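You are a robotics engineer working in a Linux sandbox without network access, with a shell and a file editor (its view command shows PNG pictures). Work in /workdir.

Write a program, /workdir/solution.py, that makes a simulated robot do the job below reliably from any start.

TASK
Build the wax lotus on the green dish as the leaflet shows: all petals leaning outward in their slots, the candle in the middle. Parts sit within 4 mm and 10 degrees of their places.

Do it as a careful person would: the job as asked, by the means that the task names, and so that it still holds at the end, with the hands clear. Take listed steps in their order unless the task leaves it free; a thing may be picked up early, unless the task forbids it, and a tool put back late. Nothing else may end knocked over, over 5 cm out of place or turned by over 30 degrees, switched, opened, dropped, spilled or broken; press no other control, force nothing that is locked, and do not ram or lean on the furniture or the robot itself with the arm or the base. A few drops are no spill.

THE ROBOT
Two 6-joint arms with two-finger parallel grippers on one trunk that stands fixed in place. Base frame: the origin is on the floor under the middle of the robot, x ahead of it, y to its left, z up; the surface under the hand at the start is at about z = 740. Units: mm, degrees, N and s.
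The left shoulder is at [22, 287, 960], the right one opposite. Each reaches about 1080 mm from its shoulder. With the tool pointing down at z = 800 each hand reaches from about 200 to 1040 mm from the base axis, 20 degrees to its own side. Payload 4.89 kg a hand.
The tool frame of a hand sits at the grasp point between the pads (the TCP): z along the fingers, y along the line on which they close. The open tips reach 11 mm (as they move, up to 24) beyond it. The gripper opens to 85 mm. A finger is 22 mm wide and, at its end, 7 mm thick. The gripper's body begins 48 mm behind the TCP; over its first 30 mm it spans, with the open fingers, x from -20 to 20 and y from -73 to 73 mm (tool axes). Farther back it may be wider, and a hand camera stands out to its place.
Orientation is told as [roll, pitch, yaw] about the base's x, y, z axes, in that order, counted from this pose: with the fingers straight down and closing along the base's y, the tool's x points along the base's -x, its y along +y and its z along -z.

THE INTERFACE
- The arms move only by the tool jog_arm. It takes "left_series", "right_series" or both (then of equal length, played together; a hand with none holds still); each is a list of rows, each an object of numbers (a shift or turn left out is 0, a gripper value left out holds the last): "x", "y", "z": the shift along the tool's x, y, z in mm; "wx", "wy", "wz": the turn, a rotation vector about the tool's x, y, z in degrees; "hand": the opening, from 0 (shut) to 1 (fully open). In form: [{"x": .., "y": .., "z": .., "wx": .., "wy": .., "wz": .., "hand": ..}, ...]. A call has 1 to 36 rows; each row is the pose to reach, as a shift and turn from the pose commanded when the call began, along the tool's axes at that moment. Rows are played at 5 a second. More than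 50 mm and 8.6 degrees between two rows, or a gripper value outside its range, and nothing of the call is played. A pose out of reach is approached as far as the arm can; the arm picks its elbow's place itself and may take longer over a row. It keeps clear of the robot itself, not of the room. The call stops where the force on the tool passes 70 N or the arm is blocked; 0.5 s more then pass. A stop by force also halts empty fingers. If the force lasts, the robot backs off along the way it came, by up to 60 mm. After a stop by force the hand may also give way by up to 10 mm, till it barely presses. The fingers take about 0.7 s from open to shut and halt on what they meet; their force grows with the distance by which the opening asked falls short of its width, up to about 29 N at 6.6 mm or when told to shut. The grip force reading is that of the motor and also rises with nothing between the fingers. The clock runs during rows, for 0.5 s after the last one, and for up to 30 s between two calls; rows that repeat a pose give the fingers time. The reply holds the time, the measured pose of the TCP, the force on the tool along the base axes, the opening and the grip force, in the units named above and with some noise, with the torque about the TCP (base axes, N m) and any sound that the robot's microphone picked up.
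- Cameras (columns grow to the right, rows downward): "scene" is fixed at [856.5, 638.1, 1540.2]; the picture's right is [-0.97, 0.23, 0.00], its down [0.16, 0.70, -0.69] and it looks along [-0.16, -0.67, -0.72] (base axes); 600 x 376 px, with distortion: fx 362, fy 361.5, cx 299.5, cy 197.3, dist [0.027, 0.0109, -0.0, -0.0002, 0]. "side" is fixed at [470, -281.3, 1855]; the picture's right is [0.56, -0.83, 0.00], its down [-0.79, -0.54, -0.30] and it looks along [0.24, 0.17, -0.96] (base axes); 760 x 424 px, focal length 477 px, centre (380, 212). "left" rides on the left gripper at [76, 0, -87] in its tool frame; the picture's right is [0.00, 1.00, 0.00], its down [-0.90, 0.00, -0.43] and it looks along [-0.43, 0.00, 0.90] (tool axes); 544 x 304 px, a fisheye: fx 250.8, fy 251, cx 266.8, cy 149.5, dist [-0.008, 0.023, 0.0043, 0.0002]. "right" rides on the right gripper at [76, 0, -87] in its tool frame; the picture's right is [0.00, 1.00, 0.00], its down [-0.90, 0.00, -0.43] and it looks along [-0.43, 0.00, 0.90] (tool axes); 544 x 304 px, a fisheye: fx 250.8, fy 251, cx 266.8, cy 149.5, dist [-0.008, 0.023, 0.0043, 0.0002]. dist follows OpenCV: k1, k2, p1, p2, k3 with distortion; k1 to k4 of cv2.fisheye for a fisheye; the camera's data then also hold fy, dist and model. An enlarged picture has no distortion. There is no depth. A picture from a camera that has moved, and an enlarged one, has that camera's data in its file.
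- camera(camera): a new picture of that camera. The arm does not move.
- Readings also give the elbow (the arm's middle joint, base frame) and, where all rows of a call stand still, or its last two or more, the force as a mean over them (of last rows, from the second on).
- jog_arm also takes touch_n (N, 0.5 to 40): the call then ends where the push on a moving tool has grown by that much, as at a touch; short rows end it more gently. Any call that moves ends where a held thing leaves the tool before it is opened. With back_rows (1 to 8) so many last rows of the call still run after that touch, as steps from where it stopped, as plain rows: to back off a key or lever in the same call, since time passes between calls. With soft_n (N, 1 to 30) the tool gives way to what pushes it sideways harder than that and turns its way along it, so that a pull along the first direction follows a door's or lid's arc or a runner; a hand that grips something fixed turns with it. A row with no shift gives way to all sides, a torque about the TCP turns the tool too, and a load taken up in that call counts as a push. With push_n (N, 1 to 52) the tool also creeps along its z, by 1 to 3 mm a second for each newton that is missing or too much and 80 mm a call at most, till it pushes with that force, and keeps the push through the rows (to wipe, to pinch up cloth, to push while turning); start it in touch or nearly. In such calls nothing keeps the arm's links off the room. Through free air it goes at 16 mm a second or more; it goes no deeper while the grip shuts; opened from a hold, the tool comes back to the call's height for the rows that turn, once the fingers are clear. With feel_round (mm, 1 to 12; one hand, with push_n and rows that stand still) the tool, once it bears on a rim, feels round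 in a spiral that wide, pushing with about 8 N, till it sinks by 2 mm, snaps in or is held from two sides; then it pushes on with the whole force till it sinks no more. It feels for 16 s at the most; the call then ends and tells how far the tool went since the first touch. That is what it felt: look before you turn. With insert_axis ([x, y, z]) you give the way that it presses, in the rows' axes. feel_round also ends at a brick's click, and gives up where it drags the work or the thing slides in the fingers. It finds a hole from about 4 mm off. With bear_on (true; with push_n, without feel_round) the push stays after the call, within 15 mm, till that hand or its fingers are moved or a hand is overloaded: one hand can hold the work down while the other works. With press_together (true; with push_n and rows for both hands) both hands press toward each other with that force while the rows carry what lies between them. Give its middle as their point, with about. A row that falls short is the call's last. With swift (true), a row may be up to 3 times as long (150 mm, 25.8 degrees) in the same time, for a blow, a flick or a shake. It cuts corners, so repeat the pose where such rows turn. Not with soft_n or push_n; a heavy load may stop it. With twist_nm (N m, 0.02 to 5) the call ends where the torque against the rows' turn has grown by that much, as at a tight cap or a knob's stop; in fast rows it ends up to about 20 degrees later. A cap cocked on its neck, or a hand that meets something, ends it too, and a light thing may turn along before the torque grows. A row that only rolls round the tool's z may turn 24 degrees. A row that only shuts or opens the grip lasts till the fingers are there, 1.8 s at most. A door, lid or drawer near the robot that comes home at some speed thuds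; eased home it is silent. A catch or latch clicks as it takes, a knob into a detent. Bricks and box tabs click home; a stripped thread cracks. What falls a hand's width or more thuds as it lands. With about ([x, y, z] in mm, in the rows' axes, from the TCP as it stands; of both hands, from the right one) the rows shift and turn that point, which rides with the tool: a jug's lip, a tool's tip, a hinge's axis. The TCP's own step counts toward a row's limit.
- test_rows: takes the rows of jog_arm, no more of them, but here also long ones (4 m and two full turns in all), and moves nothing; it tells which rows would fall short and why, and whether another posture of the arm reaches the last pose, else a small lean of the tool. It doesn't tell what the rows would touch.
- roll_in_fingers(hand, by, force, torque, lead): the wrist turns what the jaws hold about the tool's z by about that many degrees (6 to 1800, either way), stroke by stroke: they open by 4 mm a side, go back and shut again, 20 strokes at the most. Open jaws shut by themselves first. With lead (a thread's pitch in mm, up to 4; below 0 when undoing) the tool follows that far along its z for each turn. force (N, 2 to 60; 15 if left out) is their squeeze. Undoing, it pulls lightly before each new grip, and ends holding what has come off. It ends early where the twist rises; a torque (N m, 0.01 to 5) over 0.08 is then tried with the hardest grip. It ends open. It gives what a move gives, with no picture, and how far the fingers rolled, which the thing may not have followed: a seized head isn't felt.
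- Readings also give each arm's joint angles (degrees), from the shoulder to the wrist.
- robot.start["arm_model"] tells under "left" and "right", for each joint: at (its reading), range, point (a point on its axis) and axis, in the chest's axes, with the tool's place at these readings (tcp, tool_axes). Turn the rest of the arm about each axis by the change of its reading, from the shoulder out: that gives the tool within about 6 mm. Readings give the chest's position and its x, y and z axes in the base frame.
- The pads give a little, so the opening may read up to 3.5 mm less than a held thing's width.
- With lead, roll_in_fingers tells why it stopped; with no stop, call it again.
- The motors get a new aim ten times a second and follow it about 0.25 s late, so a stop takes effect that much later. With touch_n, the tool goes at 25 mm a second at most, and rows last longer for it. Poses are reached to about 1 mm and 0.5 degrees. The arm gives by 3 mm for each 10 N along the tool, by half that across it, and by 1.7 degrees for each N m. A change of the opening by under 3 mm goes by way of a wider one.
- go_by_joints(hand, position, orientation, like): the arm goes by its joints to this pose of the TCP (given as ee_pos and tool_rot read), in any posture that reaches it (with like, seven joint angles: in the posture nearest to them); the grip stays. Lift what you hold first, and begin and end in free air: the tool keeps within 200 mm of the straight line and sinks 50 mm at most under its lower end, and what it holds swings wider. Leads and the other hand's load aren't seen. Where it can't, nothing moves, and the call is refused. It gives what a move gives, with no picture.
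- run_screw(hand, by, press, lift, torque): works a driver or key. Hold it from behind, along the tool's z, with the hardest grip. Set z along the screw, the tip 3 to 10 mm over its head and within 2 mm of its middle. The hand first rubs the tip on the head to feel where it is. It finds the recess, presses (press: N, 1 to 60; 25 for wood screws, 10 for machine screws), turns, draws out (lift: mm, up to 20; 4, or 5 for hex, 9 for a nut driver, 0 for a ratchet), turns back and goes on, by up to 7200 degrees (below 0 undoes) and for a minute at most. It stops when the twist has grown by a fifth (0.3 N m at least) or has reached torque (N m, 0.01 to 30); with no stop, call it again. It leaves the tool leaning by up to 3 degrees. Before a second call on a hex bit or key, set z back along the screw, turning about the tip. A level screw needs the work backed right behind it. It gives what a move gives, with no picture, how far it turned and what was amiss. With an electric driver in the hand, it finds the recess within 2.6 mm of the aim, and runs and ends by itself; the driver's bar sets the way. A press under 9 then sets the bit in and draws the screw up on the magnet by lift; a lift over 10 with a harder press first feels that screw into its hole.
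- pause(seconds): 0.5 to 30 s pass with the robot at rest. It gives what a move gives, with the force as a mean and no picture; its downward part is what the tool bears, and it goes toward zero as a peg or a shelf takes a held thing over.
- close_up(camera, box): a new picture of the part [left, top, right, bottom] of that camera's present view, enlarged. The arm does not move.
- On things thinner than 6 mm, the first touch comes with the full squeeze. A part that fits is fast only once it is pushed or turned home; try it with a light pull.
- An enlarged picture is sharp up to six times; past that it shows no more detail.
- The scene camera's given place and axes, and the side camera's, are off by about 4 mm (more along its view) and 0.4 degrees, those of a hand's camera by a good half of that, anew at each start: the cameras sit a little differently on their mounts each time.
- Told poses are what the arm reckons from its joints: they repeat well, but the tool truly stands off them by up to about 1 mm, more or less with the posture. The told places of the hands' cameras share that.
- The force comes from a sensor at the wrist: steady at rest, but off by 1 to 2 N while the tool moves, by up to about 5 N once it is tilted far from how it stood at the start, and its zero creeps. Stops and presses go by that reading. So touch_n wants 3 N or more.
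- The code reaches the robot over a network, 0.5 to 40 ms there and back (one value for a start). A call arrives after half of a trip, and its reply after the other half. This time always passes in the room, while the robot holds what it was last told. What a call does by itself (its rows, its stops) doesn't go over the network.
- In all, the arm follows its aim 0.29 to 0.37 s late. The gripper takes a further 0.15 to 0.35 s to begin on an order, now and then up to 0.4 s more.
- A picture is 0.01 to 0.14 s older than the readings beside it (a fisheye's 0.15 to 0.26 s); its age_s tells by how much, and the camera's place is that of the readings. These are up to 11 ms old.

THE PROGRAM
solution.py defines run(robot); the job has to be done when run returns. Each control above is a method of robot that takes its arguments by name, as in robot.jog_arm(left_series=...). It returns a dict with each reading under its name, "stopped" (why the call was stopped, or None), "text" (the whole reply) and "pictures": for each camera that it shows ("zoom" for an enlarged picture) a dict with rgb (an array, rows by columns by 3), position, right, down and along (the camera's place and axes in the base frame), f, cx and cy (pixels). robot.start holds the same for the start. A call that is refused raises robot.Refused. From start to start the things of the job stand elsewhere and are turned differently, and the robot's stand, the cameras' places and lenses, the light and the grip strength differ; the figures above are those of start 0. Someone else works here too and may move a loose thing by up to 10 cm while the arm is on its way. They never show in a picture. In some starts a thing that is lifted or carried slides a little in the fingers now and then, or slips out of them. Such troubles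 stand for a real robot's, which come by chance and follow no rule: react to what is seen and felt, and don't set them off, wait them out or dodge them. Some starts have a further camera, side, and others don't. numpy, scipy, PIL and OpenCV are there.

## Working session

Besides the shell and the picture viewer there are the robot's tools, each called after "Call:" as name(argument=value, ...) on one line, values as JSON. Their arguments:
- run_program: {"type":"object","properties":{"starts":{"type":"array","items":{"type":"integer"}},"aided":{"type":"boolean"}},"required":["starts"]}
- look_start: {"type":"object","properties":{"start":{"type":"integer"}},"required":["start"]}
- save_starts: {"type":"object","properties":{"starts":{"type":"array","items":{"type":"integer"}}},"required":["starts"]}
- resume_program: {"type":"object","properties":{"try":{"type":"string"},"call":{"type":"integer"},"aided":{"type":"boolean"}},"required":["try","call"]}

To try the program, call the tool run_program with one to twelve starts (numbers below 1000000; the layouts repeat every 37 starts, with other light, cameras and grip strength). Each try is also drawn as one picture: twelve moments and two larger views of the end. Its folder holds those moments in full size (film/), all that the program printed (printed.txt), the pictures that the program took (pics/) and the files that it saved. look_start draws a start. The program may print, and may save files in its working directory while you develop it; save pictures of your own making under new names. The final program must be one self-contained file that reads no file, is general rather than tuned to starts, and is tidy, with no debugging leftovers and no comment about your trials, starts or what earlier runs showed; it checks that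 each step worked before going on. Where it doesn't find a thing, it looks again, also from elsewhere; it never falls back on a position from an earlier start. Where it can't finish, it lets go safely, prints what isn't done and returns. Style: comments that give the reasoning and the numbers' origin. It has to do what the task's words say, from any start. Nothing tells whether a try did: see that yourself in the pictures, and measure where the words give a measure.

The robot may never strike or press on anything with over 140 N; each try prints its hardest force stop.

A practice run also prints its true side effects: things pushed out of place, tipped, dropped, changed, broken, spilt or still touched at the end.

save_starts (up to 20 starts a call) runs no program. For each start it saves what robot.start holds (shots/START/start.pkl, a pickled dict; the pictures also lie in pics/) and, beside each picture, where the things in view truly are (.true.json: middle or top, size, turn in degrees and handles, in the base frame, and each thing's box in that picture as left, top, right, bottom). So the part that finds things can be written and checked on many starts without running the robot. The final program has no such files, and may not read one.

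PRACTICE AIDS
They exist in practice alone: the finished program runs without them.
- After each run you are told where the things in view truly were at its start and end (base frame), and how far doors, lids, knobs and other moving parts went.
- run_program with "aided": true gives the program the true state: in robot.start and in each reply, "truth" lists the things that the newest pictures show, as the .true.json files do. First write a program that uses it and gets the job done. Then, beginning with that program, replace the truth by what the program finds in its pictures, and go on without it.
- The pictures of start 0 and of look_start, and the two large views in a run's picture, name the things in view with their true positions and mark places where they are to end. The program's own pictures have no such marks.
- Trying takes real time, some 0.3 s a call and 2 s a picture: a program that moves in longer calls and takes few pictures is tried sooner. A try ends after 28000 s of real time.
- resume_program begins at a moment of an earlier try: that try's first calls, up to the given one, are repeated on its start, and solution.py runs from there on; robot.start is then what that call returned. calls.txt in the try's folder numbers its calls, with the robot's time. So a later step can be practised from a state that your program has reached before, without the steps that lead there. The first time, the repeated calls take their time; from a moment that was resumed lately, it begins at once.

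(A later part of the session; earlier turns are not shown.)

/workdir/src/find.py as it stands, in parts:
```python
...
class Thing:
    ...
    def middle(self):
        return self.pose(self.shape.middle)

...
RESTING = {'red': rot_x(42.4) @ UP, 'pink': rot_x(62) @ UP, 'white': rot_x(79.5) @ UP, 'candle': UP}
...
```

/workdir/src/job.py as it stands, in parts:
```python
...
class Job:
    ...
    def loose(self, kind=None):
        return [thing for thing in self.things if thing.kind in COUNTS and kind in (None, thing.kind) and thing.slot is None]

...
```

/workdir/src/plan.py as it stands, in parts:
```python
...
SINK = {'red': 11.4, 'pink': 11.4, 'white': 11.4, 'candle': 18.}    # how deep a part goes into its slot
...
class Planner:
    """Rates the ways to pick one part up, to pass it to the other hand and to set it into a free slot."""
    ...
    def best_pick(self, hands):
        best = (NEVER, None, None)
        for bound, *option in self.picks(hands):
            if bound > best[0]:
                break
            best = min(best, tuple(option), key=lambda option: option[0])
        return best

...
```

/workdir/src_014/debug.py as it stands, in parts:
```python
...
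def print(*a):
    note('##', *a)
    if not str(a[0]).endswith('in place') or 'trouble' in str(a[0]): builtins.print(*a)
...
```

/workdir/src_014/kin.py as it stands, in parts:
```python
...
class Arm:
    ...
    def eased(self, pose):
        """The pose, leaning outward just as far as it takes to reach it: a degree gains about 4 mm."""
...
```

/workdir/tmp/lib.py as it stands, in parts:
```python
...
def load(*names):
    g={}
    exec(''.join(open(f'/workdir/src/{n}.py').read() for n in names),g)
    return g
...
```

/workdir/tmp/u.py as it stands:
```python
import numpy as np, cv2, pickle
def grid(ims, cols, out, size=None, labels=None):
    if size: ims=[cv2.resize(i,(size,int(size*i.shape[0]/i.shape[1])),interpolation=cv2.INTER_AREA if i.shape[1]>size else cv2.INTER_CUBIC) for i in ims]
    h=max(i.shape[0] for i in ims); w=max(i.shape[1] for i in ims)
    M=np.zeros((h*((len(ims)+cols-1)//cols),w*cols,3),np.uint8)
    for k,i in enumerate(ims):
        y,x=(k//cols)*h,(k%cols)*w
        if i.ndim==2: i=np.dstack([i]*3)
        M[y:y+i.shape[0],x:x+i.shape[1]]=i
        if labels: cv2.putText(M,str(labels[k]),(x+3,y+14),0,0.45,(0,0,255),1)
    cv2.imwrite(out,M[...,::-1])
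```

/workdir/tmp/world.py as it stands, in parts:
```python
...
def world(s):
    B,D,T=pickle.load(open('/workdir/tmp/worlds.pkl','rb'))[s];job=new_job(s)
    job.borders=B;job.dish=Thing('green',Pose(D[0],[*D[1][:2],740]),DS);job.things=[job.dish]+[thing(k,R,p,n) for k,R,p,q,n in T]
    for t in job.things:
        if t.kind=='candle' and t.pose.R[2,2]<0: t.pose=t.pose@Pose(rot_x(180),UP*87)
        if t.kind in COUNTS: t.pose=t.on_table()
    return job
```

```bash
cd /workdir; cat src/cam.py src/dish.py
```

```text
# ---------------------------------------------------------------- pictures
TABLE = 740.
# The hand camera in the tool frame: its axes are the picture's right, its down and the line of view.
CAMERA = Pose(np.array([[0, 1., 0], [-0.9023, 0, -0.4311], [-0.4311, 0, 0.9023]]).T, [76., 0, -87.])


def ramp(x, low, high):
    """0 at low, 1 at high."""
    return np.clip((x - low) / (high - low), 0, 1)


def blur(image, sigma):
    return cv2.GaussianBlur(image, (0, 0), sigma)


class View:
    """An enlarged (hence undistorted) picture with the place that it was taken from.

    Colours are taken relative to the table's, which takes out exposure and colour cast.
    screens are the things that may stand in the way, each as a pose and the boxes around it."""

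    def __init__(self, picture, table, tool, mount, screens):
        self.picture, self.table, self.screens = picture, table, screens
        # The place told with a picture stands up to 2 mm off the told tool pose, and it is the tool that must fit.
        self.told = tool @ CAMERA
        self.pose = self.mounted = self.told @ mount
        self.f, self.centre = picture['f'], np.array([picture['cx'], picture['cy']])
        self.size = np.array(picture['rgb'].shape[1::-1])
        self.maps, self.depths = {}, None

    def colours(self, sigma=0.7):
        if sigma not in self.maps:
            self.maps[sigma] = blur(self.picture['rgb'].astype(np.float32), sigma) / np.float32(self.table)
        return self.maps[sigma]

    def share(self, kind):
        """Per pixel, from 0 to 1: how much it looks like this material (red and blue are logs of R/G and B/G)."""
        if kind not in self.maps:
            r, bright, b = cv2.split(np.log(self.colours(1.2 if kind == 'white' else 0.7) + 0.03))
            red, blue = r - bright, b - bright
            tests = {'red': lambda: (ramp(red, 0.36, 0.52), ramp(blue, -0.2, -0.05)),
                     'pink': lambda: (ramp(red, 0.08, 0.2), ramp(red, 0.6, 0.48), ramp(blue, -0.1, -0.02)),
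                     'green': lambda: (ramp(red, -0.06, -0.16), ramp(blue, 0.15, 0.05)),
                     'wood': lambda: (ramp(red, 0.05, 0.13), ramp(blue, -0.07, -0.17), ramp(red + blue / 3, 0, 0.05)),
                     'candle': lambda: (ramp(blue, -0.15, -0.35), ramp(red, -0.05, 0), ramp(red + blue / 3, 0.05, 0)),
                     'white': lambda: (ramp(self.pallor(red, blue, bright), 0.012, 0.036), ramp(red, -0.07, -0.03),
                                       ramp(red, 0.12, 0.07), ramp(bright, -0.65, -0.45)),
                     # Lit from the side, white wax has the table's colour; it then stands out on all else only.
                     'pale': lambda: (np.maximum(self.share('white'), 0.6), ramp(red, -0.08, -0.04), ramp(red, 0.2, 0.13),
                                      ramp(blue, -0.24, -0.16), ramp(bright, -1.3, -0.9))}
            self.maps[kind] = np.minimum.reduce(tests[kind]())
        return self.maps[kind]

    def pallor(self, red, blue, bright):
        """White wax and paper are 0.045 bluer than the table next to them, whose own tint drifts as much."""
        small = [cv2.resize(image, (68, 68), interpolation=cv2.INTER_AREA) for image in (red, blue, bright)]
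        grey = (abs(small[0]) < 0.06) & (abs(small[1]) < 0.07) & (small[2] > -0.5)
        sigma, plain = min(12, 4 * self.scale(self.lift(self.centre, TABLE)) + 1), grey
        for _ in range(4):
            tint = blur(plain * small[1], sigma) / (blur(np.float32(plain), sigma) + 0.02)
            plain = grey & (abs(small[1] - tint + 0.008) < 0.018)
        return blue - cv2.resize(tint, tuple(self.size))

    def project(self, points):
        local = (points - self.pose.p) @ self.pose.R
        return local[..., :2] / np.maximum(local[..., 2:], 1.) * self.f + self.centre

    def rays(self, pixels):
        flat = (np.asarray(pixels, float) - self.centre) / self.f
        return np.concatenate([flat, np.ones_like(flat[..., :1])], -1) @ self.pose.R.T

    def lift(self, pixels, height):
        """Where the rays of these pixels meet a level plane."""
        rays = self.rays(pixels)
        return self.pose.p + rays * (height - self.pose.p[2]) / np.minimum(rays[..., 2:], -0.01)

    def scale(self, point):
        """Pixels per mm at a point."""
        return self.f / max((point - self.pose.p) @ self.pose.R[:, 2], 1.)

    def holds(self, pixels, margin=2):
        return ((pixels >= margin) & (pixels < self.size - 1 - margin)).all(-1)

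    def behind(self, things):
        """From now on these things hide what lies behind them; their nearest point counts in each 3 mm cell."""
        points = np.concatenate([thing.cloud for thing in things] + [np.zeros((0, 3))])
        points = points[self.holds(self.project(points))]
        depths = (points - self.pose.p) @ self.pose.R[:, 2]
        self.cell = 3 * self.f / max(80., np.median(np.r_[depths, 200]))
        self.depths = np.full(np.int32(self.size / self.cell) + 1, np.inf)
        np.minimum.at(self.depths, tuple(np.int32(self.project(points) / self.cell).T), depths)
        return self

    def shows(self, points, margin=2):
        """Which points are in the picture and not behind a screen or a thing."""
        pixels = self.project(points)
        seen = self.holds(pixels, margin)
        if self.depths is not None:
            nearest = self.depths[tuple(np.int32(pixels[seen] / self.cell).T)]
            seen[seen] = (points[seen] - self.pose.p) @ self.pose.R[:, 2] < nearest + 3
        for pose, (middles, halves) in self.screens:
            back = pose.inv()
            eye = back(self.pose.p)
            ways = np.float32(1 / (back(points[seen]) - eye + 1e-6)).T
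            outside = (abs(eye - middles) > halves).any(1)      # leaves out the camera's own box
            mid, half = np.float32(middles - eye)[outside, :, None] * ways, np.float32(halves)[outside, :, None] * abs(ways)
            enter, leave = (mid - half).max(1), (mid + half).min(1)
            seen[seen] = ~((enter < leave) & (leave > 0) & (enter < 0.99)).any(0)
        return seen

    def sample(self, image, pixels):
        return cv2.remap(image, np.ascontiguousarray(pixels, np.float32), None, cv2.INTER_LINEAR,
                         borderMode=cv2.BORDER_REPLICATE)


def viewpoint(point, yaw, slant, distance, above=8.):
    """The tool pose whose camera sees a point from this far, slant degrees off the vertical.

    The point comes to lie `above` degrees over the picture's centre, clear of the fingers."""
    R = rot_z(yaw) @ rot_y(25.5 - above - slant) @ DOWN
    ray = rot_z(yaw) @ rot_y(-slant) @ -UP
    return Pose(R, point - ray * distance - R @ CAMERA.p)


def find_edges(view, kind, pixels, normals, reach, score):
    """Search along each normal for the best edge. Returns its offset in pixels and its score.

    score rates each edge by the colour step across it and the material's share on its two sides."""
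    pace = max(0.5, reach / 12)
    steps = np.arange(-math.ceil(reach / pace) - 5, math.ceil(reach / pace) + 6) * pace
    line = pixels[:, None] + normals[:, None] * steps[:, None]
    colours, share = view.sample(view.colours(), line), view.sample(view.share(kind), line)
    step = colours[:, 2:-6] - colours[:, 6:-2]
    size = np.linalg.norm(step, axis=-1)
    peak = (size[:, 1:-1] >= size[:, :-2]) & (size[:, 1:-1] > size[:, 2:])
    rating, offsets = peak * score(step[:, 1:-1], share[:, :-10], share[:, 10:]), steps[5:-5]
    rows, best = np.arange(len(pixels)), np.argmax(rating * (1 - 0.4 * (offsets / reach) ** 2), 1)
    a, b, c = (size[rows, best + k] for k in range(3))
    fine = np.clip(0.5 * (a - c) / np.minimum(a - 2 * b + c, -1e-6), -0.5, 0.5)
    return offsets[best] + fine * pace, rating[rows, best]


def solve(misses, spread, noise, start=None, rounds=4):
    """Robust least squares: misses(x) is good to `noise`, and x is expected within `spread` of zero."""
    x = np.zeros(len(spread)) if start is None else start
    for k in range(rounds):
        miss = misses(x)
        if k == 0:
            slope = np.stack([(misses(x + step) - miss) / 0.01 for step in 0.01 * np.eye(len(x))], 1)
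        weighted = slope.T / (noise ** 2 + miss ** 2)
        x = x - np.linalg.solve(weighted @ slope + np.diag(spread ** -2.), weighted @ miss + x / spread ** 2)
    return x


# ---------------------------------------------------------------- the dish
# Measured in close pictures. Per ring of slots: radius, height of the rims, first slot's bearing, count.
RINGS = {'red': (55., 25., 22.5, 8), 'pink': (39., 33., 30., 6), 'white': (24.5, 41., 0., 5)}
SLOT_OUT, SLOT_IN = (9.5, 5.6), (7.5, 3.55)         # half width and half depth of a slot's rim
SOCKET_OUT, SOCKET_IN, SOCKET_TOP = 15.55, 11.2, 47.5
DISH_RADIUS = 81.6


def slots_of(kind):
    """Each slot's mouth in the dish's frame, with y pointing outward."""
    radius, height, first, count = RINGS[kind]
    return [Pose(rot_z(first + 360 * k / count - 90)) @ Pose(p=[0, radius, height]) for k in range(count)]


def rim_samples():
    """Points on the edges of all rims, each with the level direction that leads off the rim."""
    points, outward = [], []
    for mouth in (slot for kind in RINGS for slot in slots_of(kind)):
        for (a, b), way in ((SLOT_OUT, 1), (SLOT_IN, -1)):
            for side in (1, -1):
                points += [mouth([t * a, side * b, 0]) for t in (-.7, -.25, .25, .7)]
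                points += [mouth([side * a, t * b, 0]) for t in (-.45, .45)]
                outward += [mouth.R[:, 1] * side * way] * 4 + [mouth.R[:, 0] * side * way] * 2
    for radius, way in ((SOCKET_OUT, 1), (SOCKET_IN, -1)):
        for bearing in range(0, 360, 12):
            points.append(rot_z(bearing) @ [radius, 0, SOCKET_TOP])
            outward.append(rot_z(bearing) @ [way, 0, 0])
    return np.array(points), np.array(outward)


RIM_POINTS, RIM_OUTWARD = rim_samples()


def rim_score(step, inside, outside):
    """A rim's top is lit, and beside it lies a darker, green wall."""
    return np.maximum(step[..., 1], 0) * outside


def rim_edges(view, dish, reach_mm):
    """The rim samples found in a view: their index, where they were found, and the edge's normal."""
    points, outward = dish(RIM_POINTS), RIM_OUTWARD @ dish.R.T
    pixels = view.project(points)
    along = view.project(points + np.cross(outward, UP) * 0.1) - pixels
    normals = along[:, ::-1] * [1, -1] / np.linalg.norm(along, axis=1)[:, None]
    normals *= np.sign(((view.project(points + outward * 0.1) - pixels) * normals).sum(1))[:, None]
    offsets, scores = find_edges(view, 'green', pixels, normals, max(2., reach_mm * view.scale(dish.p)), rim_score)
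    found = np.nonzero((scores > 0.025) & view.shows(points, 4))[0]
    return found, (pixels + normals * offsets[:, None])[found], normals[found]


def plan_grid(middle, half_x, half_y, pace, height):
    """Points of a level grid; rows run along y and columns along x."""
    x, y = np.meshgrid(np.arange(-half_x, half_x + .1, pace), np.arange(-half_y, half_y + .1, pace))
    return np.stack([x + middle[0], y + middle[1], 0 * x + height], -1)


def search_dish(view, near, reach=30):
    """The dish's pose to about 1 mm, by trying all turns of the slots' pattern on a plan view."""
    shade = np.log(view.colours()[..., 1] + 0.1)
    detail = np.tanh(6 * (shade - blur(shade, 2 * view.scale(near)))) * view.share('green')
    heights = np.unique(RIM_POINTS[:, 2])
    plans = [view.sample(detail, view.project(plan_grid(near, 70 + reach, 70 + reach, 1, TABLE + h))) for h in heights]
    best = (-np.inf, None)
    for yaw in np.arange(-180, 180, 1.5):
        total = 0
        for height, plan in zip(heights, plans):
            ring = RIM_POINTS[:, 2] == height
            pattern = np.zeros((141, 141), np.float32)
            for step in (-1, 1):                    # 1 mm onto the rim is light, 1 mm off it dark
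                at = np.round((RIM_POINTS[ring] + step * RIM_OUTWARD[ring]) @ rot_z(yaw).T + 70).astype(int)
                np.add.at(pattern, (at[:, 1], at[:, 0]), -step)
            total = total + cv2.matchTemplate(plan, pattern, cv2.TM_CCORR)
        _, score, _, (u, v) = cv2.minMaxLoc(total)
        if score > best[0]:
            best = (score, Pose(rot_z(yaw), [near[0] + u - reach, near[1] + v - reach, TABLE]))
    return best[1]


def fit_dish(views, dish, reaches, spread=(30, 30, 0.7, 20), calibrate=False):
    """Refine the level dish's pose; with calibrate, the mount of the camera that took the views as well.

    spread tells how far the pose may be off in x, y, z and yaw.
    Returns the pose, the mount, and how many rim samples per view agree with them."""
    def unpack(x):
        pose = Pose(rot_z(x[3]) @ dish.R, np.r_[dish.p[:2], TABLE] + x[:3])
        if not calibrate:
            return pose, None
        mount = Pose(turn(x[7:10]), x[4:7])
        for view, slack in zip(views, x[10:].reshape(-1, 3)):
            view.pose = (view.told @ mount).shifted(slack)
        return pose, mount

    def misses(x):
        pose = unpack(x)[0]
        return np.concatenate([((view.project(pose(RIM_POINTS[found])) - pixels) * normals).sum(1) / view.scale(pose.p)
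                               for view, (found, pixels, normals) in zip(views, edges)])

    # A mount is off by some 2 mm and 0.25 degrees, and each posture of the arm by some 0.4 mm.
    spread = np.array(list(spread) + ([2.2] * 3 + [0.25] * 3 + [0.4] * 3 * len(views) if calibrate else []))
    x = 0 * spread
    for reach in reaches:
        edges = [rim_edges(view, unpack(x)[0], reach) for view in views]
        x = solve(misses, spread, reach / 2.5, x)
    return *unpack(x), (np.abs(misses(x)) < 0.3).sum() / len(views)


def green_spot(view):
    """The middle of the largest green patch at the dish's height, or None."""
    count, labels = cv2.connectedComponents(np.uint8(view.share('green') > 0.7))
    best = (5000., None)                            # the dish covers 20000 square mm, its prints 4000 at most
    for k in np.nonzero(np.bincount(labels.ravel())[1:] > 200)[0] + 1:
        points = view.lift(np.argwhere(labels == k)[:, ::-1], TABLE + 15)
        area = len(points) / view.scale(points.mean(0)) ** 2
        if area > best[0]:
            outline = cv2.convexHull(points[:, :2].astype(np.float32))
            best = (area, np.array([*cv2.minEnclosingCircle(outline)[0], TABLE]))
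    return best[1]
```

```bash
cd /workdir; cat src/find.py
```

```text
# ---------------------------------------------------------------- finding things in pictures
class Thing:
    """Something on the table. colour names the test for its material; slot tells where it has been built in."""

    def __init__(self, kind, pose, shape=None):
        self.kind, self.colour, self.pose, self.shape = kind, kind, pose, shape or SHAPES[kind]
        self.views, self.quality, self.slot, self.moves = [], 1., None, 0

    def at(self, pose):
        """A copy at another pose."""
        other = copy.copy(self)
        other.pose = pose
        return other

    @property
    def middle(self):
        return self.pose(self.shape.middle)

    @property
    def cloud(self):
        return self.pose(self.shape.cloud)

    @property
    def lowest(self):
        return self.pose(self.shape.vertices)[:, 2].min()

    def on_table(self):
        """Its pose, raised if the fit has let it sink into the table."""
        return self.pose.shifted(UP * max(0, TABLE - self.lowest))

    def mask(self, view, margin_mm):
        mask = self.shape.silhouette(view.project(self.pose(self.shape.vertices)), view.size)[0]
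        return cv2.dilate(mask, np.ones((2 * round(margin_mm * view.scale(self.middle)) + 1,) * 2)) > 0

    def shown(self, view):
        """The part of it that a view shows, from 0 to 1."""
        return view.shows(self.pose(self.shape.few)).mean()


def part_score(step, inside, outside):
    """A part's outline: a step in colour above the grain, its material inside and preferably none outside."""
    return np.sqrt(np.maximum(np.linalg.norm(step, axis=-1) - 0.03, 0)) * (0.15 + inside) * (1.1 - outside)


def outline_edges(view, thing, pose, reach_mm, pace_mm):
    """The shown outline points of a thing, where each was found in the picture, the normals, the scores."""
    scale = view.scale(pose(thing.shape.middle))
    points, normals = thing.shape.outline(view.project(pose(thing.shape.vertices)), pace_mm * scale)
    shown = view.shows(pose(points), 3)
    points, normals = points[shown], normals[shown]
    pixels = view.project(pose(points))
    if not len(points):
        return points, pixels, normals, np.zeros(0)
    offsets, scores = find_edges(view, thing.colour, pixels, normals, max(1.5, reach_mm * scale), part_score)
    return points, pixels + normals * offsets[:, None], normals, scores


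def fit(thing, views, reaches, spread=(8, 8, 8, 20, 20, 20), axes=np.eye(3), pivot=None, pace=3.):
    """A copy of the thing, moved until its outline lies on the edges in the views.

    spread tells how far it may be off, in mm along and degrees about the axes, which meet in the pivot.
    Three more values tell how far the last view may be off, if the other arm took it."""
    frame = Pose(axes, thing.middle if pivot is None else pivot)
    spread, local = np.array(spread, float), frame.inv() @ thing.pose

    def moved(x):
        if len(x) > 6:
            views[-1].pose = views[-1].mounted.shifted(x[6:])
        return frame @ Pose(turn(x[3:6]), x[:3]) @ local

    def misses(x):
        pose = moved(x)
        return np.concatenate([((view.project(pose(points[ok])) - pixels[ok]) * normals[ok]).sum(1) / view.scale(frame.p)
                               for view, (points, pixels, normals, scores) in zip(views, edges) for ok in [scores > 0.03]])

    x = 0 * spread
    for reach in reaches:
        edges = [outline_edges(view, thing, moved(x), reach, pace / view.scale(frame.p) ** 0.7) for view in views]
        x = solve(misses, spread, reach / 2, x)
    fitted = thing.at(moved(x))
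    fitted.views, fitted.quality = views, agreement(fitted, views)
    return fitted


def agreement(thing, views):
    """From 0 to 1: how much of the shown outline lies on edges, and how much of the inside has the right colour."""
    rim, face = [np.zeros(1)], [np.zeros(1)]
    for view in views:
        points, pixels, _, scores = outline_edges(view, thing, thing.pose, 2., 2.)
        off = np.linalg.norm(view.project(thing.pose(points)) - pixels, axis=1)
        rim.append(ramp(scores, 0.02, 0.1) / (1 + (off / (0.6 + 0.5 * view.scale(thing.middle))) ** 4))
        few = thing.pose(thing.shape.few)
        colour = view.sample(cv2.dilate(view.share(thing.colour), np.ones((3, 3))), view.project(few)[None])[0]
        face.append(colour[view.shows(few)])
    return np.concatenate(rim).mean() * math.sqrt(np.concatenate(face).mean())


# The way up, in a part's own frame, when it is left to itself: a petal lies on its tab's end and its tip.
RESTING = {'red': rot_x(42.4) @ UP, 'pink': rot_x(62) @ UP, 'white': rot_x(79.5) @ UP, 'candle': UP}


def guesses(kind, view, blob, distance, count):
    """Poses of a part that could explain a blob (a mask) which lies this far from the camera, best first.

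    The picture is resampled square to the blob's ray, 1.5 mm a cell. A pose scores for each bit of outline
    on the colour's border, and loses for outline off it and for inside points off the colour."""
    shape, ray = SHAPES[kind], unit(view.rays(np.argwhere(blob).mean(0)[::-1]))
    across = unit(cross(view.pose.R[:, 1], ray))
    frame = Pose(np.c_[across, cross(ray, across), ray], view.pose.p + ray * distance)
    grid = frame(plan_grid((0, 0), 135, 135, 1.5, 0))
    pixels = view.project(grid)
    colour = np.uint8(view.sample(view.share(kind), pixels) > 0.5)
    shown = view.shows(grid)
    depth = 1.5 * sum(cv2.distanceTransform(m, cv2.DIST_L2, 3) for m in (colour, 1 - colour))
    layers = np.float32([np.exp(-((depth - 1.4) / 2.5) ** 2) - np.where(colour, 0.3, 0.5), np.where(colour, 0.1, -0.8)])
    layers[:, ~shown] = 0
    spots = np.argwhere(cv2.dilate(view.sample(np.uint8(blob), pixels), np.ones((3, 3)))[40:-40:2, 40:-40:2]) * 2
    if not len(spots):
        return []
    turns, stencils = shape.stencils
    scores = stencils @ np.stack([layers[:, v:v + 81, u:u + 81].ravel() for v, u in spots], 1)
    ups = np.array(turns).transpose(0, 2, 1) @ frame.R[2]
    resting = np.nonzero(ups @ RESTING[kind] > 0.95)[0]             # the usual lie always gets its turn
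    poses = []
    for k in [*resting[np.argsort(-scores.max(1)[resting])[:6]], *np.argsort(-scores.max(1))[:600]]:
        R, middle = frame.R @ turns[k], grid[tuple(spots[scores[k].argmax()] + 40)]
        if all(np.linalg.norm(middle - other(shape.middle)) > 12 or np.trace(R.T @ other.R) < 2.7 for other in poses):
            poses.append(Pose(R, middle - R @ shape.middle))        # a trace of 2.7 is a turn of 32 degrees
            if len(poses) == count:
                break
    return poses


def seat(kind, pose, view, views):
    """Slide a guess along its ray, to the height over the table at which the views see most of its colour."""
    shape = SHAPES[kind]
    few, ray = pose(shape.few), unit(pose(shape.middle) - view.pose.p)
    heights = np.arange(0, 76, 3.)
    shifts = (TABLE + heights - pose(shape.vertices)[:, 2].min())[:, None] / ray[2] * ray
    colour = sum(other.sample(other.share(kind), other.project(few + shifts[:, None])).mean(1) for other in views)
    return pose.shifted(shifts[np.argmax(colour - heights / 1000)])


def best_views(thing, views, count=3):
    """A few views that show a thing well and from different sides; the newest are preferred."""
    ray = lambda view: unit(thing.middle - view.pose.p)
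    rated = {view: thing.shown(view) - ray(view)[2] + min(view.scale(thing.middle), 3) / 6
             for view in views if thing.shown(view) > 0.55 and ray(view)[2] < -0.45}
    chosen = []
    while rated and len(chosen) < count:
        chosen.append(max(rated, key=lambda v: rated[v] + min([40] + [angle(ray(v), ray(c)) for c in chosen]) / 50))
        del rated[chosen[-1]]
    return chosen


def likelihood(thing):
    """A fit's quality, with a bonus for the usual lie and a charge for sinking into the table."""
    usual = thing.pose.R[2] @ RESTING[thing.kind] > 0.97
    return thing.quality + 0.07 * usual - 0.03 * max(0, TABLE - 1.5 - thing.lowest)


def settled(thing):
    """A part in its usual lie on the bare table has only its place and its heading free; so fitted, it is more exact."""
    up = thing.pose.R @ RESTING[thing.kind]
    if angle(up, UP) > 9 or abs(thing.lowest - TABLE) > 3.5:
        return thing
    pivot = Pose(p=thing.middle)
    flat = thing.at(pivot @ Pose(turn(unit(cross(up, UP) + 1e-9) * angle(up, UP))) @ pivot.inv() @ thing.pose)
    flat = fit(flat.at(flat.pose.shifted(UP * (TABLE - flat.lowest))), thing.views, (2.5, 1.5, 1), (5, 5, 0.3, 0.01, 0.01, 3))
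    return flat if flat.quality > thing.quality - 0.05 else thing


def right_way_up(candle):
    """The candle's ends look alike but for the 10 mm of wick, which shows as fine detail beyond one of them."""
    def wick(thing):
        points = thing.pose(plan_grid((0, 0), 2, 2, 1, 0).reshape(-1, 1, 3) + UP * (CANDLE_HEIGHT + np.c_[5:10]))
        total = 0.
        for view in thing.views:
            bright, scale = view.colours()[..., 1], view.scale(thing.middle)
            total += view.sample(abs(blur(bright, 0.4 * scale) - blur(bright, 1.5 * scale)), view.project(points)).mean()
        return total

    ways = candle, candle.at(candle.pose @ Pose(rot_x(180), UP * CANDLE_HEIGHT))
    return max(ways, key=wick if abs(candle.pose.R[2, 2]) < 0.5 else lambda way: way.pose.R[2, 2])


def identify(kind, view, blob, views):
    """The part that explains a blob best in all views, or None."""
    distance = np.linalg.norm(view.lift(np.argwhere(blob).mean(0)[::-1], TABLE + 15) - view.pose.p)
    trials = []
    for pose in guesses(kind, view, blob, distance, 12):
        thing = Thing(kind, seat(kind, pose, view, views))
        chosen = trials[0].views if trials and np.linalg.norm(trials[0].middle - thing.middle) < 25 else \
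            best_views(thing, views)
        if chosen:
            trials.append(fit(thing, chosen, (5, 3.5, 2), pace=4.))
    trials = [fit(t, t.views, (2.5, 1.5, 1)) for t in sorted(trials, key=likelihood)[-3:]]
    best = max((t for t in trials if t.lowest > TABLE - 5), key=likelihood, default=None)
    return best and settled(right_way_up(best) if kind == 'candle' else best)


def mosaic(views, image, grid):
    """The median, on a grid of points, of image(view) over the views that show each point."""
    stack = [np.where(view.shows(grid, 4), view.sample(image(view), view.project(grid)), np.inf) for view in views]
    stack = np.sort(stack, 0)
    middle = np.take_along_axis(stack, np.maximum(np.isfinite(stack).sum(0) - 1, 0)[None] // 2, 0)[0]
    return np.float32(np.where(np.isfinite(middle), middle, 0))


def find_rectangle(plan, grid, size, yaws, open_end=False):
    """Where a filled rectangle stands out most on a plan: its score from 0 to 1, and its pose on the table.

    With open_end, what lies beyond its far side does not count."""
    pace = grid[0, 1, 0] - grid[0, 0, 0]
    half = math.ceil((math.hypot(*size) / 2 + 15) / pace)
    padded = cv2.copyMakeBorder(plan, *[half] * 4, cv2.BORDER_CONSTANT)
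    best = (0., None)
    for yaw in yaws:
        local = plan_grid((0, 0), half * pace, half * pace, pace, 0) @ rot_z(yaw)
        out = (abs(local[..., :2]) - np.array(size) / 2).max(-1)
        inner, outer = (-20 < out) & (out < 0), (0 < out) & (out < 12) & ~(open_end & (local[..., 0] > size[0] / 2))
        pattern = np.float32(inner / inner.sum() - outer / outer.sum())
        _, score, _, (u, v) = cv2.minMaxLoc(cv2.matchTemplate(padded, pattern, cv2.TM_CCORR))
        if score > best[0]:
            best = (score, Pose(rot_z(yaw), [*grid[v, u, :2], TABLE]))
    return best


# The racks that the petals came in: the board's size, and the x and y of its slotted posts.
RACKS = (((249, 198), (-99.5, -4.5, 90.5), (-75, 0, 75)), ((129, 192), (-40, 40), (-72, 0, 72)),
         ((50, 272), (0,), (-111.2, -55.6, 0, 55.6, 111.2)))
BOARD, POST = 12., 24.
LEVEL = (5, 5, 0.01, 0.01, 0.01, 3)                     # the spread of a thing that stands flat on the table


def find_racks(views, grid):
    wood, racks = mosaic(views, lambda view: view.share('wood'), grid), []
    for (length, width), xs, ys in RACKS:
        score, pose = find_rectangle(wood, grid, (length, width), range(-90, 90, 2))
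        if score > 0.45:
            board = block(length / 2, width / 2, 0, BOARD, 0.8)
            rack = Thing('wood', pose, Shape(30., board))
            rack = fit(rack, [view for view in views if rack.shown(view) > 0.3], (5, 3, 1.5), LEVEL, pace=5.)
            posts = [block(5.6, 9.5, BOARD, POST, pose=Pose(p=[x, y, 0])) for x in xs for y in ys]
            racks.append(Thing('wood', rack.pose, Shape(3.5, board, *posts)))
            wood[(abs(rack.pose.inv()(grid)[..., :2]) < [length / 2 + 5, width / 2 + 5]).all(-1)] = 0
    return racks


def find_leaflet(views, grid):
    """The leaflet is a card of 422 by 315 mm that leans back by 26 degrees; seen from above, it hides a wedge."""
    paper = lambda view: sum(view.share(kind) for kind in ('white', 'red', 'pink', 'green')).clip(0, 1)
    score, pose = find_rectangle(mosaic(views, paper, grid), grid, (60, 422), range(-30, 31), open_end=True)
    if score < 0.25:
        return None
    wedge = hull([[x - 32, y, z] for y in (-213, 213) for x, z in ((0, 0), (138, 284), (145, 284), (145, 0))])
    return Thing('paper', pose, Shape(8., wedge))


def leaflet_screen(leaflet):
    return leaflet.pose @ Pose(rot_y(26), [-30, 0, 0]), (np.array([[0, 0, 160.]]), np.array([[3, 216, 163.]]))


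def find_borders(views, grid):
    """The table's four borders (near, far, right, left): each is the first long dark or tinted line from its middle.

    The foot of a wall shows as a dark line too, so all but the near one are kept off like walls."""
    bright = mosaic(views, lambda view: view.colours()[..., 1] * (1 - view.share('wood')), grid)
    borders = []
    for axis, least in ((0, 300), (1, 450)):
        places = grid[0, :, 0] if axis == 0 else grid[:, 0, 1]
        lines = bright if axis == 0 else bright.T
        lines = lines[len(lines) // 8:-len(lines) // 8]
        for way in (-1, 1):
            drop = np.median(np.roll(lines, 3 * way, 1) - lines, 0)
            off = way * (places - places.mean())
            found = (off > least) & (drop > 0.1)
            borders.append(places.mean() + way * off[found].min(initial=off.max()))
    return borders


def inside(borders, points):
    """How far points lie inside the table's borders."""
    x, y = points[..., 0], points[..., 1]
    return np.minimum.reduce([x - borders[0], borders[1] - x, y - borders[2], borders[3] - y])


COUNTS = {'red': 8, 'pink': 6, 'white': 5, 'candle': 1}
GOOD = 0.55                                             # a right fit rates 0.65 to 0.95, a wrong one below 0.5


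def blobs(kind, view, things, borders):
    """Patches of a part's colour on the table that no known thing explains, as masks; whole ones first."""
    scale = view.scale(view.lift(view.centre, TABLE))
    mask = view.share(kind) > 0.5
    for thing in things:
        if thing.kind in (kind, 'paper') or (thing.kind, kind) == ('red', 'pink'):
            mask &= ~thing.mask(view, 6 if thing.kind == 'paper' else 2.5)
    size = max(2, round(2.5 * scale))
    count, labels = cv2.connectedComponents(cv2.morphologyEx(np.uint8(mask), cv2.MORPH_OPEN, np.ones((size, size))))
    found = []
    for k in np.nonzero(np.bincount(labels.ravel())[1:] > 60 * scale ** 2)[0] + 1:
        points = view.lift(np.argwhere(labels == k)[::7, ::-1], TABLE + 15)
        middle, shown = points.mean(0), view.shows(points, 4).mean()
        area = 7 * len(points) * shown / view.scale(middle) ** 2
        if area > 170 and inside(borders, middle) > 28:
            whole = view.shows(middle + (points - middle) * 1.25, 4).mean()
            found.append((whole - unit(middle - view.pose.p)[2] / 2, middle, labels == k))
    return found


def discover(views, things, borders):
    """Add the parts that the views show to things. Returns the places of patches that stayed unexplained."""
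    puzzles = []
    for kind in COUNTS:
        tried = []
        while True:
            fresh = lambda view, middle: not any(view is v and np.linalg.norm(middle - m) < 8 for v, m in tried) and \
                sum(np.linalg.norm(middle - m) < 20 for _, m in tried) < 3
            queue = sorted(((*blob, view) for view in views for blob in blobs(kind, view, things, borders)
                            if fresh(view, blob[1])), key=lambda blob: -blob[0])
            done = []
            for _, middle, blob, view in queue:
                if all(np.linalg.norm(middle - other) > 75 for other in done):
                    thing = identify(kind, view, blob, views)
                    if thing and thing.quality > GOOD and not any(overlap(thing, other) for other in things):
                        things.append(thing.at(thing.on_table()))
                    else:
                        tried.append((view, middle))
                    done.append(middle)
            if not done:
                break
        puzzles += [(kind, middle) for view in views for _, middle, _ in blobs(kind, view, things, borders)]
    return puzzles


def overlap(a, b):
    """Whether two fits claim the same part."""
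    if a.kind != b.kind or np.linalg.norm(a.middle - b.middle) > 60:
        return False
    return (cKDTree(b.cloud).query(a.pose(a.shape.few))[0] < 3).mean() > 0.5
```

```bash
cd /workdir; cat tmp/world.py tmp/simplan.py tmp/lib.py tmp/rl.py tmp/ep.py; tail -n +40 runs/015_start2/log.txt | grep -v -E 'no free way' | tail -22 | cut -c1-200
```

```text
from lib import *
import time,types
g=load('head','kin','hand','cam','shapes','dish','find','plan','job');g['note']=g['snap']=lambda *a:None;globals().update(g)
np.set_printoptions(suppress=True,linewidth=220,precision=1)
@functools.lru_cache(None)
def rack_shape(n):
    for (l,w),xs,ys in RACKS:
        s=Shape(3.5,block(l/2,w/2,0,BOARD,.8),*[block(5.6,9.5,BOARD,POST,pose=Pose(p=[x,y,0])) for x in xs for y in ys])
        if len(s.vertices)==n: return s
WEDGE=Shape(8.,hull([[x-32,y,z] for y in (-213,213) for x,z in ((0,0),(138,284),(145,284),(145,0))]));DS=dish_shape()
def thing(k,R,p,n): return Thing(k,Pose(R,p),WEDGE if k=='paper' else rack_shape(n) if k=='wood' else DS if k=='green' else None)
def new_job(s):
    job=Job(types.SimpleNamespace(start=pickle.load(open(f'/workdir/shots/{s%20}/start.pkl','rb'))))
    for h in job.hands: h.pose=h.aim=h.home
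    return job
def world(s):
    B,D,T=pickle.load(open('/workdir/tmp/worlds.pkl','rb'))[s];job=new_job(s)
    job.borders=B;job.dish=Thing('green',Pose(D[0],[*D[1][:2],740]),DS);job.things=[job.dish]+[thing(k,R,p,n) for k,R,p,q,n in T]
    for t in job.things:
        if t.kind=='candle' and t.pose.R[2,2]<0: t.pose=t.pose@Pose(rot_x(180),UP*87)
        if t.kind in COUNTS: t.pose=t.on_table()
    return job
from world import *
import os
for s in map(int,sys.argv[1:]):
    job=world(s);out=[];t00=time.time()
    for n in range(40):
        kind=next((k for k in COUNTS if job.free_slots(k)),None)
        if not kind: break
        t0=time.time();mv=job.next_move(kind);t1=time.time()-t0
        if not mv: out.append(f'STUCK {[(p.middle,p.pose.R[2]) for p in job.loose(kind)]}');break
        m,part=mv;P=Planner(job,part)
        if os.environ.get("V"): print(n,out[-1:],round(t1,1),flush=True)
        if m==job.draw_out:
            h,pose,sh=P.best_drag(job.hands);part.moves+=1;out.append(f'[DRAG {part.kind[0]} {part.middle} {sh} ({t1:.0f}s)]');part.pose=part.pose.shifted(sh)
        elif m==job.move_aside:
            part.moves+=1
            c,h,gr=P.best_pick(job.hands);pose=P.best_spot(h,gr);part.pose=pose@gr.settled.inv();out.append(f'[aside {part.kind[0]} {gr.name} {c:.1f} ({t1:.0f}s)]')
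        else:
            c,h,gr=P.best_plan(job.hands);cs,i,mouth=P.best_slot(h,gr);txt=f'{part.kind[0]}{h.side[0].upper()} {gr.name}'
            if cs>=6 or gr.name not in('edges','tip','top'):
                cm,g2,pose=P.best_meeting(h,gr);cs,i,mouth=P.best_slot(h.other,g2);txt+=f'>{g2.name}'
            part.pose,part.slot=seated(kind,mouth),i;out.append(f'{txt} {c:.1f}/{cs:.1f}'+(f' ({t1:.0f}s)' if t1>2.5 else ''))
    print(s,round(time.time()-t00),'|'.join(out))
import sys; sys.path[:0]=['/workdir/tmp']
from u import *
def load(*names):
    g={}
    exec(''.join(open(f'/workdir/src/{n}.py').read() for n in names),g)
    return g
def survey(g,s):
    L=pickle.load(open(f'/workdir/runs/008_start{s}/log.pkl','rb'));tb,M,D=pickle.load(open('/workdir/tmp/cal.pkl','rb'))[s]
    P=g['Pose'];V=[g['View'](l[2],tb[l[1]],P(*M[l[1]]),[(P(l[3],l[4]),g['hand_boxes'](85))]) for l in L]
    return [V[i] for i in (5,6,7,8,9,10,15,16,17,18,19,20)],P(*D),V
def crop(v,img,P,r=55,size=200):
    c=v.project(P);h=r*v.scale(P);z=size/(2*h)
    return cv2.warpAffine(img,np.array([[z,0,size/2-c[0]*z],[0,z,size/2-c[1]*z]]),(size,size),flags=cv2.INTER_CUBIC)
def overlay(t,v,r=55,size=200,others=()):
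    im=crop(v,v.picture['rgb'],t.middle,r,size);c=v.project(t.middle);z=size/(2*r*v.scale(t.middle))
    for u in (t,*others):
        pts=u.shape.outline(v.project(u.pose(u.shape.vertices)),3*v.scale(u.middle))[0]
        for p in (v.project(u.pose(pts))-c)*z+size/2: cv2.circle(im,tuple(np.round(np.clip(p,-1e4,1e4)*4).astype(int)),3,(0,0,255),-1,cv2.LINE_AA,2)
    return im
# run-log loader:  L=Log('014_start0'); L.view(id); L.fits ; CLI: python tmp/rl.py RUN id id ...  (draws last fit that used each view)
from world import *
class Log:
    def __init__(s,run):
        s.raw={};s.fits=[];s.run=run
        with open(f'/workdir/runs/{run}/log.pkl','rb') as f:
            while True:
                try: e=pickle.load(f)
                except EOFError: break
                if e[0]=='view': s.raw[e[1]]=e
                elif e[0]=='fit': s.fits.append(e)
    def things(s,i):
        out=[]
        for k,R,p,slot,n in s.raw[i][9]:
            t=thing(k,R,p,n);t.slot=slot;out.append(t)
        return out
    def hands(s,i): return [(Pose(R,p),w) for R,p,w in s.raw[i][8]]
    def view(s,i):
        _,_,side,png,pic,table,mount,off,hands,things,borders=s.raw[i][:11]
        pic=dict(pic,rgb=cv2.imdecode(png,1))
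        scr=[(Pose(R,p),hand_boxes(round(w))) for R,p,w in hands]+[leaflet_screen(t) for t in s.things(i) if t.kind=='paper']
        v=View(pic,table,s.hands(i)[int(side=='left')][0],Pose(*mount),scr);v.id=i;v.side=side
        return v
    def fit_of(s,i):
        fs=[f for f in s.fits if i in f[7]]
        return fs[0] if fs else None
    def job(s,i):
        job=new_job(int(s.run.split('start')[1]));job.things=s.things(i);job.borders=s.raw[i][10]
        job.dish=job.things[0];job.leaflet=next((t for t in job.things if t.kind=='paper'),None)
        return job
def draw(v,ts,r=55,size=300,img=None,cols=((0,0,255),(255,160,0),(0,255,0))):
    t=ts[0];im=crop(v,v.picture['rgb'] if img is None else img,t.middle,r,size);c=v.project(t.middle);z=size/(2*r*v.scale(t.middle))
    if im.ndim==2: im=np.dstack([np.uint8(im*255)]*3)
    for u,col in zip(ts,cols):
        pts=u.shape.outline(v.project(u.pose(u.shape.vertices)),2.5*v.scale(u.middle))[0]
        sh=v.shows(u.pose(pts))
        for p,k in zip((v.project(u.pose(pts))-c)*z+size/2,sh): cv2.circle(im,tuple(np.round(np.clip(p,-1e4,1e4)*4).astype(int)),4 if k else 1,col,-1,cv2.LINE_AA,2)
    return im
if __name__=='__main__':
    import os
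    ims=[];labs=[]
    for a in sys.argv[1:]:
        if 'start' in a: L=Log(a);continue
        i=int(a);v=L.view(i);f=L.fit_of(i)
        if f and not os.environ.get('RAW'):
            v.pose=Pose(v.pose.R,f[8][f[7].index(i)])
            ims.append(draw(v,[Thing(f[2],Pose(*f[4])),Thing(f[2],Pose(*f[5]))][:int(os.environ.get('N',2))],r=int(os.environ.get('R',55)),size=int(os.environ.get('S',320))));labs.append(f'{i} {f[1]} {f[6]:.2f}')
        else:
            S=int(os.environ.get('S',320));ims.append(cv2.resize(v.picture['rgb'],(S,S*v.size[1]//v.size[0]),interpolation=cv2.INTER_AREA));labs.append(str(i))
    grid(ims,int(os.environ.get('C',4)),'/workdir/tmp/o.png',labels=labs)
# one line per episode:  python tmp/ep.py RUN [all] [from to]
import sys,re
run=sys.argv[1];ALL='all' in sys.argv;rng=[int(a) for a in sys.argv[2:] if a.isdigit()] or [0,99999]
num=lambda s:[float(x) for x in re.findall(r'-?\d+\.?\d*',s)]
cur='';last='';rep=0
def flush():
    global cur,last,rep
    if cur and (ALL or '!' in cur or 'drag' in cur or 'draw' in cur or cur.count(' d')>1): print(cur[:330])
    cur=''
for l in open(f'/workdir/runs/{run}/log.txt'):
    w=l.split()
    if len(w)<4 or not re.match(r'c\d+$',w[2]) or not rng[0]<=int(w[2][1:])<=rng[1]: continue
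    k=w[3];rest=l.split(k,1)[1].strip();V=lambda:re.search(r'views \[(\d+)',l).group(1)
    if not cur: cur=w[2]
    if k=='found': cur+=f' F{w[4][0]}{w[6][1:]}v{V()}'
    elif k=='pick':
        n=num(rest);m=re.search(r'\] (\w)\w+ (\w+) cost (\S+) tilt (\d+)\S* theta (\d+)',l);cur+=f' ({n[0]:.0f},{n[1]:.0f},{n[2]:.0f}) {m[1].upper()} {m[2]} {m[3]} t{m[4]}/{m[5]}'
    elif k=='closed': cur+=f' [{w[4]} {float(w[5]):.0f} w{float(w[6]):.0f}]'
    elif k=='held':
        n=num(l.split('moved')[1]);cur+=f' H{w[6][1:]}v{V()}'
        if max(map(abs,n[:3]))>5 or max(map(abs,n[3:6]))>8: cur+=f'({sum(x*x for x in n[:3])**.5:.0f}mm {sum(x*x for x in n[3:6])**.5:.0f}deg)'
    elif k=='meeting': cur+=f' M{w[4]}'
    elif k=='slot': cur+=f' S{w[4]}:{w[5]}'
    elif k=='down': cur+=f' d{float(w[6]):.1f}'
    elif k=='again': cur+=f'>{float(w[4]):.1f}'
    elif k=='seated': cur+=f' seat{w[6][1:]}v{V()}'
    elif k=='searched': cur+=' srch'+''.join(re.findall(r': (\d)',l))
    elif k=='put': cur+=f' put{float(w[-1]):.0f}'
    elif k in('dish','aim','calibrated'): pass
    elif k=='##':
        if 'trouble' in l: cur+=' !'+rest[9:60];flush()
        elif 'in place' in l: cur+=' OK'+w[6];flush()
        elif 'laying' in l or 'drawing' in l: 
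            if ' ' in cur: flush()
            cur=w[2]+' '+w[4][:4]
        else: cur+=' '+rest[:60]
    else: cur+=' '+('!' if k in('SOUND','STOP') else '')+k+' '+re.sub(r'\s+',' ',rest)[:60]
flush()
   429   635 c198 dish [-1.2 -1.1  0.1] 57.00
   429   635 c198 held red q 0.47 views [53] moved [-0.1  0.3  0.1] [0. 0. 0.] up [ 0. -0. 10.] low 50.52
   429   635 c198 aim [ 0.1  2.5 25.5] [-0.1 -0.2 -0.1]
   437   645 c201 TRIAL red B (0, 0, 0) d0 -14.34 [ 1.2 -1.9  1. ] -> [ 1.2 -3.3 15. ] [0.1 0.8 1. ] dt 7.80 w 49.50 
   440   650 c204 dish [ 0.2 -0.3 -0.1] 23.00
   440   651 c204 held red q 0.42 views [54] moved [-0.1  0.3  0. ] [ 0.1  0.1 -0.1] up [-0.   0.1 10. ] low 47.83
   440   651 c204 ## trouble: the red part is not seen in the hand
   542   777 c280 Traceback (most recent call last):
  File "solution.py", line 1976, in run
    try: _run(Counted(robot))
         ~~~~^^^^^^^^^^^^^^^^
  File "solution.py", line 1925, in run
    job.park(hand)
    ~~~~~~~~^^^^^^
  File "solution.py", line 1479, in park
    self.travel(hand, hand.pose_of(hand.home.p, -UP, float(np.clip(hand.roll(hand.aim), -90, 90))))
    ~~~~~~~~~~~^^^^^^^^^^^^^^^^^^^^^^^^^^^^^^^^^^^^^^^^^^^^^^^^^^^^^^^^^^^^^^^^^^^^^^^^^^^^^^^^^^^^
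  File "solution.py", line 1474, in travel
    hand.go(*self.route(hand, goal), **options)
             ~~~~~~~~~~^^^^^^^^^^^^
  File "solution.py", line 1470, in route
```

```bash
cd /workdir
cat > tmp/hard.py <<'E'
from world import *
for s in map(int,sys.argv[1:]):
    job=world(s);out=[];t0=time.time()
    for k,p in enumerate(job.loose()):
        P=Planner(job,p);c,h,gr=P.best_pick(job.hands)
        if c>4.9: out.append(f'{k}:{p.kind} c{c:.1f} {gr and gr.name} at{p.middle[:2].round()} up{(p.pose.R[2]@RESTING[p.kind]):.2f}')
    print(s,round(time.time()-t0),' | '.join(out),flush=True)
E
(python tmp/hard.py 0 1 2 3 4 5 6 7 8 9 > tmp/h1.txt &  python tmp/hard.py 10 11 12 13 14 15 16 17 18 19 > tmp/h2.txt; wait); cat tmp/h1.txt tmp/h2.txt
```

```text
0 7 
1 5 18:white cinf None at[ 899. -322.] up0.93Traceback (most recent call last):
  File "/workdir/tmp/hard.py", line 3, in <module>
    job=world(s);out=[];t0=time.time()
  File "/workdir/tmp/world.py", line 17, in world
    B,D,T=pickle.load(open('/workdir/tmp/worlds.pkl','rb'))[s];job=new_job(s)
          ~~~~~~~~~~~~~~~~~~~~~~~~~~~~~~~~~~~~~~~~~~~~~~~~~^^^
KeyError: 10
Traceback (most recent call last):
  File "/workdir/tmp/hard.py", line 3, in <module>
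    job=world(s);out=[];t0=time.time()
  File "/workdir/tmp/world.py", line 17, in world
    B,D,T=pickle.load(open('/workdir/tmp/worlds.pkl','rb'))[s];job=new_job(s)
          ~~~~~~~~~~~~~~~~~~~~~~~~~~~~~~~~~~~~~~~~~~~~~~~~~^^^
KeyError: 2
```

```bash
cd /workdir; python -c "
import pickle;print(sorted(pickle.load(open('tmp/worlds.pkl','rb'))))"; ls runs | tr '\n' ' '; cat tmp/scan.py; cat tmp/u.py | head -40
```

```text
[0, 1, 3, 6, 7, 9, 11, 14, 16, 17, 19]
002_start1 003_start0 004_start0 005_start0 006_start0 007_start0 007_start11 007_start16 008_start0 008_start1 008_start11 008_start12 008_start14 008_start16 008_start17 008_start19 008_start3 008_start6 008_start7 008_start9 009_start0 010_start0 011_start0 012_start0 013_start0 013_start3 014_start0 014_start1 014_start3 014_start9 015_start0 015_start1 015_start2 015_start3 015_start4 015_start5 from lib import *
import time,json
g=load('head','kin','hand','cam','shapes','dish','find');globals().update(g)
np.set_printoptions(suppress=True,linewidth=220)
SZ={'red':[0,28,27.4],'pink':[0,17,34.4],'white':[0,5,33.5]}
out={}
try: out=pickle.load(open('tmp/worlds.pkl','rb'))
except: pass
for s in map(int,sys.argv[1:]):
    V,D,A=survey(g,s)
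    G=plan_grid(D.p,480,680,4,TABLE)
    B=find_borders(V,G);t0=time.time();F=find_leaflet(V,G);sc=LOG[-1][1]
    for v in V: v.screens.append(leaflet_screen(F))
    things=[F]+find_racks(V,G+[0,0,8]);print(round(sc,2),round(time.time()-t0),end=' ');t0=time.time();LOG.clear()
    pz=discover(V,things,B)
    T=json.load(open(f'shots/{s}/pics/000_scene.true.json'))['things']
    try: T+=json.load(open(f'shots/{s}/pics/000_side.true.json'))['things']
    except: pass
    print(s,{k:sum(t.kind==k for t in things) for k in COUNTS},'tries',len(LOG),'t',round(time.time()-t0),'puzzles',[(k,m[:2].round().tolist()) for k,m in pz][:8])
    for t in things:
        if t.kind not in COUNTS: continue
        c=t.pose(SZ.get(t.kind,[0,0,0]));m=min((q for q in T if t.kind in q['name']),key=lambda q:np.linalg.norm(c-q['centre']),default=None)
        e=c-m['centre'] if m else np.ones(3)*99;tilt=angle(t.pose.R[:,2],UP);known=np.linalg.norm(e)<35
        if t.quality<.7 or len(t.views)<2 or (known and (np.linalg.norm(e)>3.5 or abs(tilt-m['tilt'])>4)):
            print('   ',t.kind,c.round(),'q',round(t.quality,2),len(t.views),'up',t.pose.R[2].round(2),'low',round(t.cloud[:,2].min()-TABLE,1),(e.round(1),round(tilt-m['tilt'])) if known else '')
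    out[s]=(B,(D.R,D.p),[(t.kind,t.pose.R,t.pose.p,t.quality,len(t.shape.vertices)) for t in things])
    pickle.dump(out,open('tmp/worlds.pkl','wb'))
import numpy as np, cv2, pickle
def grid(ims, cols, out, size=None, labels=None):
    if size: ims=[cv2.resize(i,(size,int(size*i.shape[0]/i.shape[1])),interpolation=cv2.INTER_AREA if i.shape[1]>size else cv2.INTER_CUBIC) for i in ims]
    h=max(i.shape[0] for i in ims); w=max(i.shape[1] for i in ims)
    M=np.zeros((h*((len(ims)+cols-1)//cols),w*cols,3),np.uint8)
    for k,i in enumerate(ims):
        y,x=(k//cols)*h,(k%cols)*w
        if i.ndim==2: i=np.dstack([i]*3)
        M[y:y+i.shape[0],x:x+i.shape[1]]=i
        if labels: cv2.putText(M,str(labels[k]),(x+3,y+14),0,0.45,(0,0,255),1)
    cv2.imwrite(out,M[...,::-1])
```

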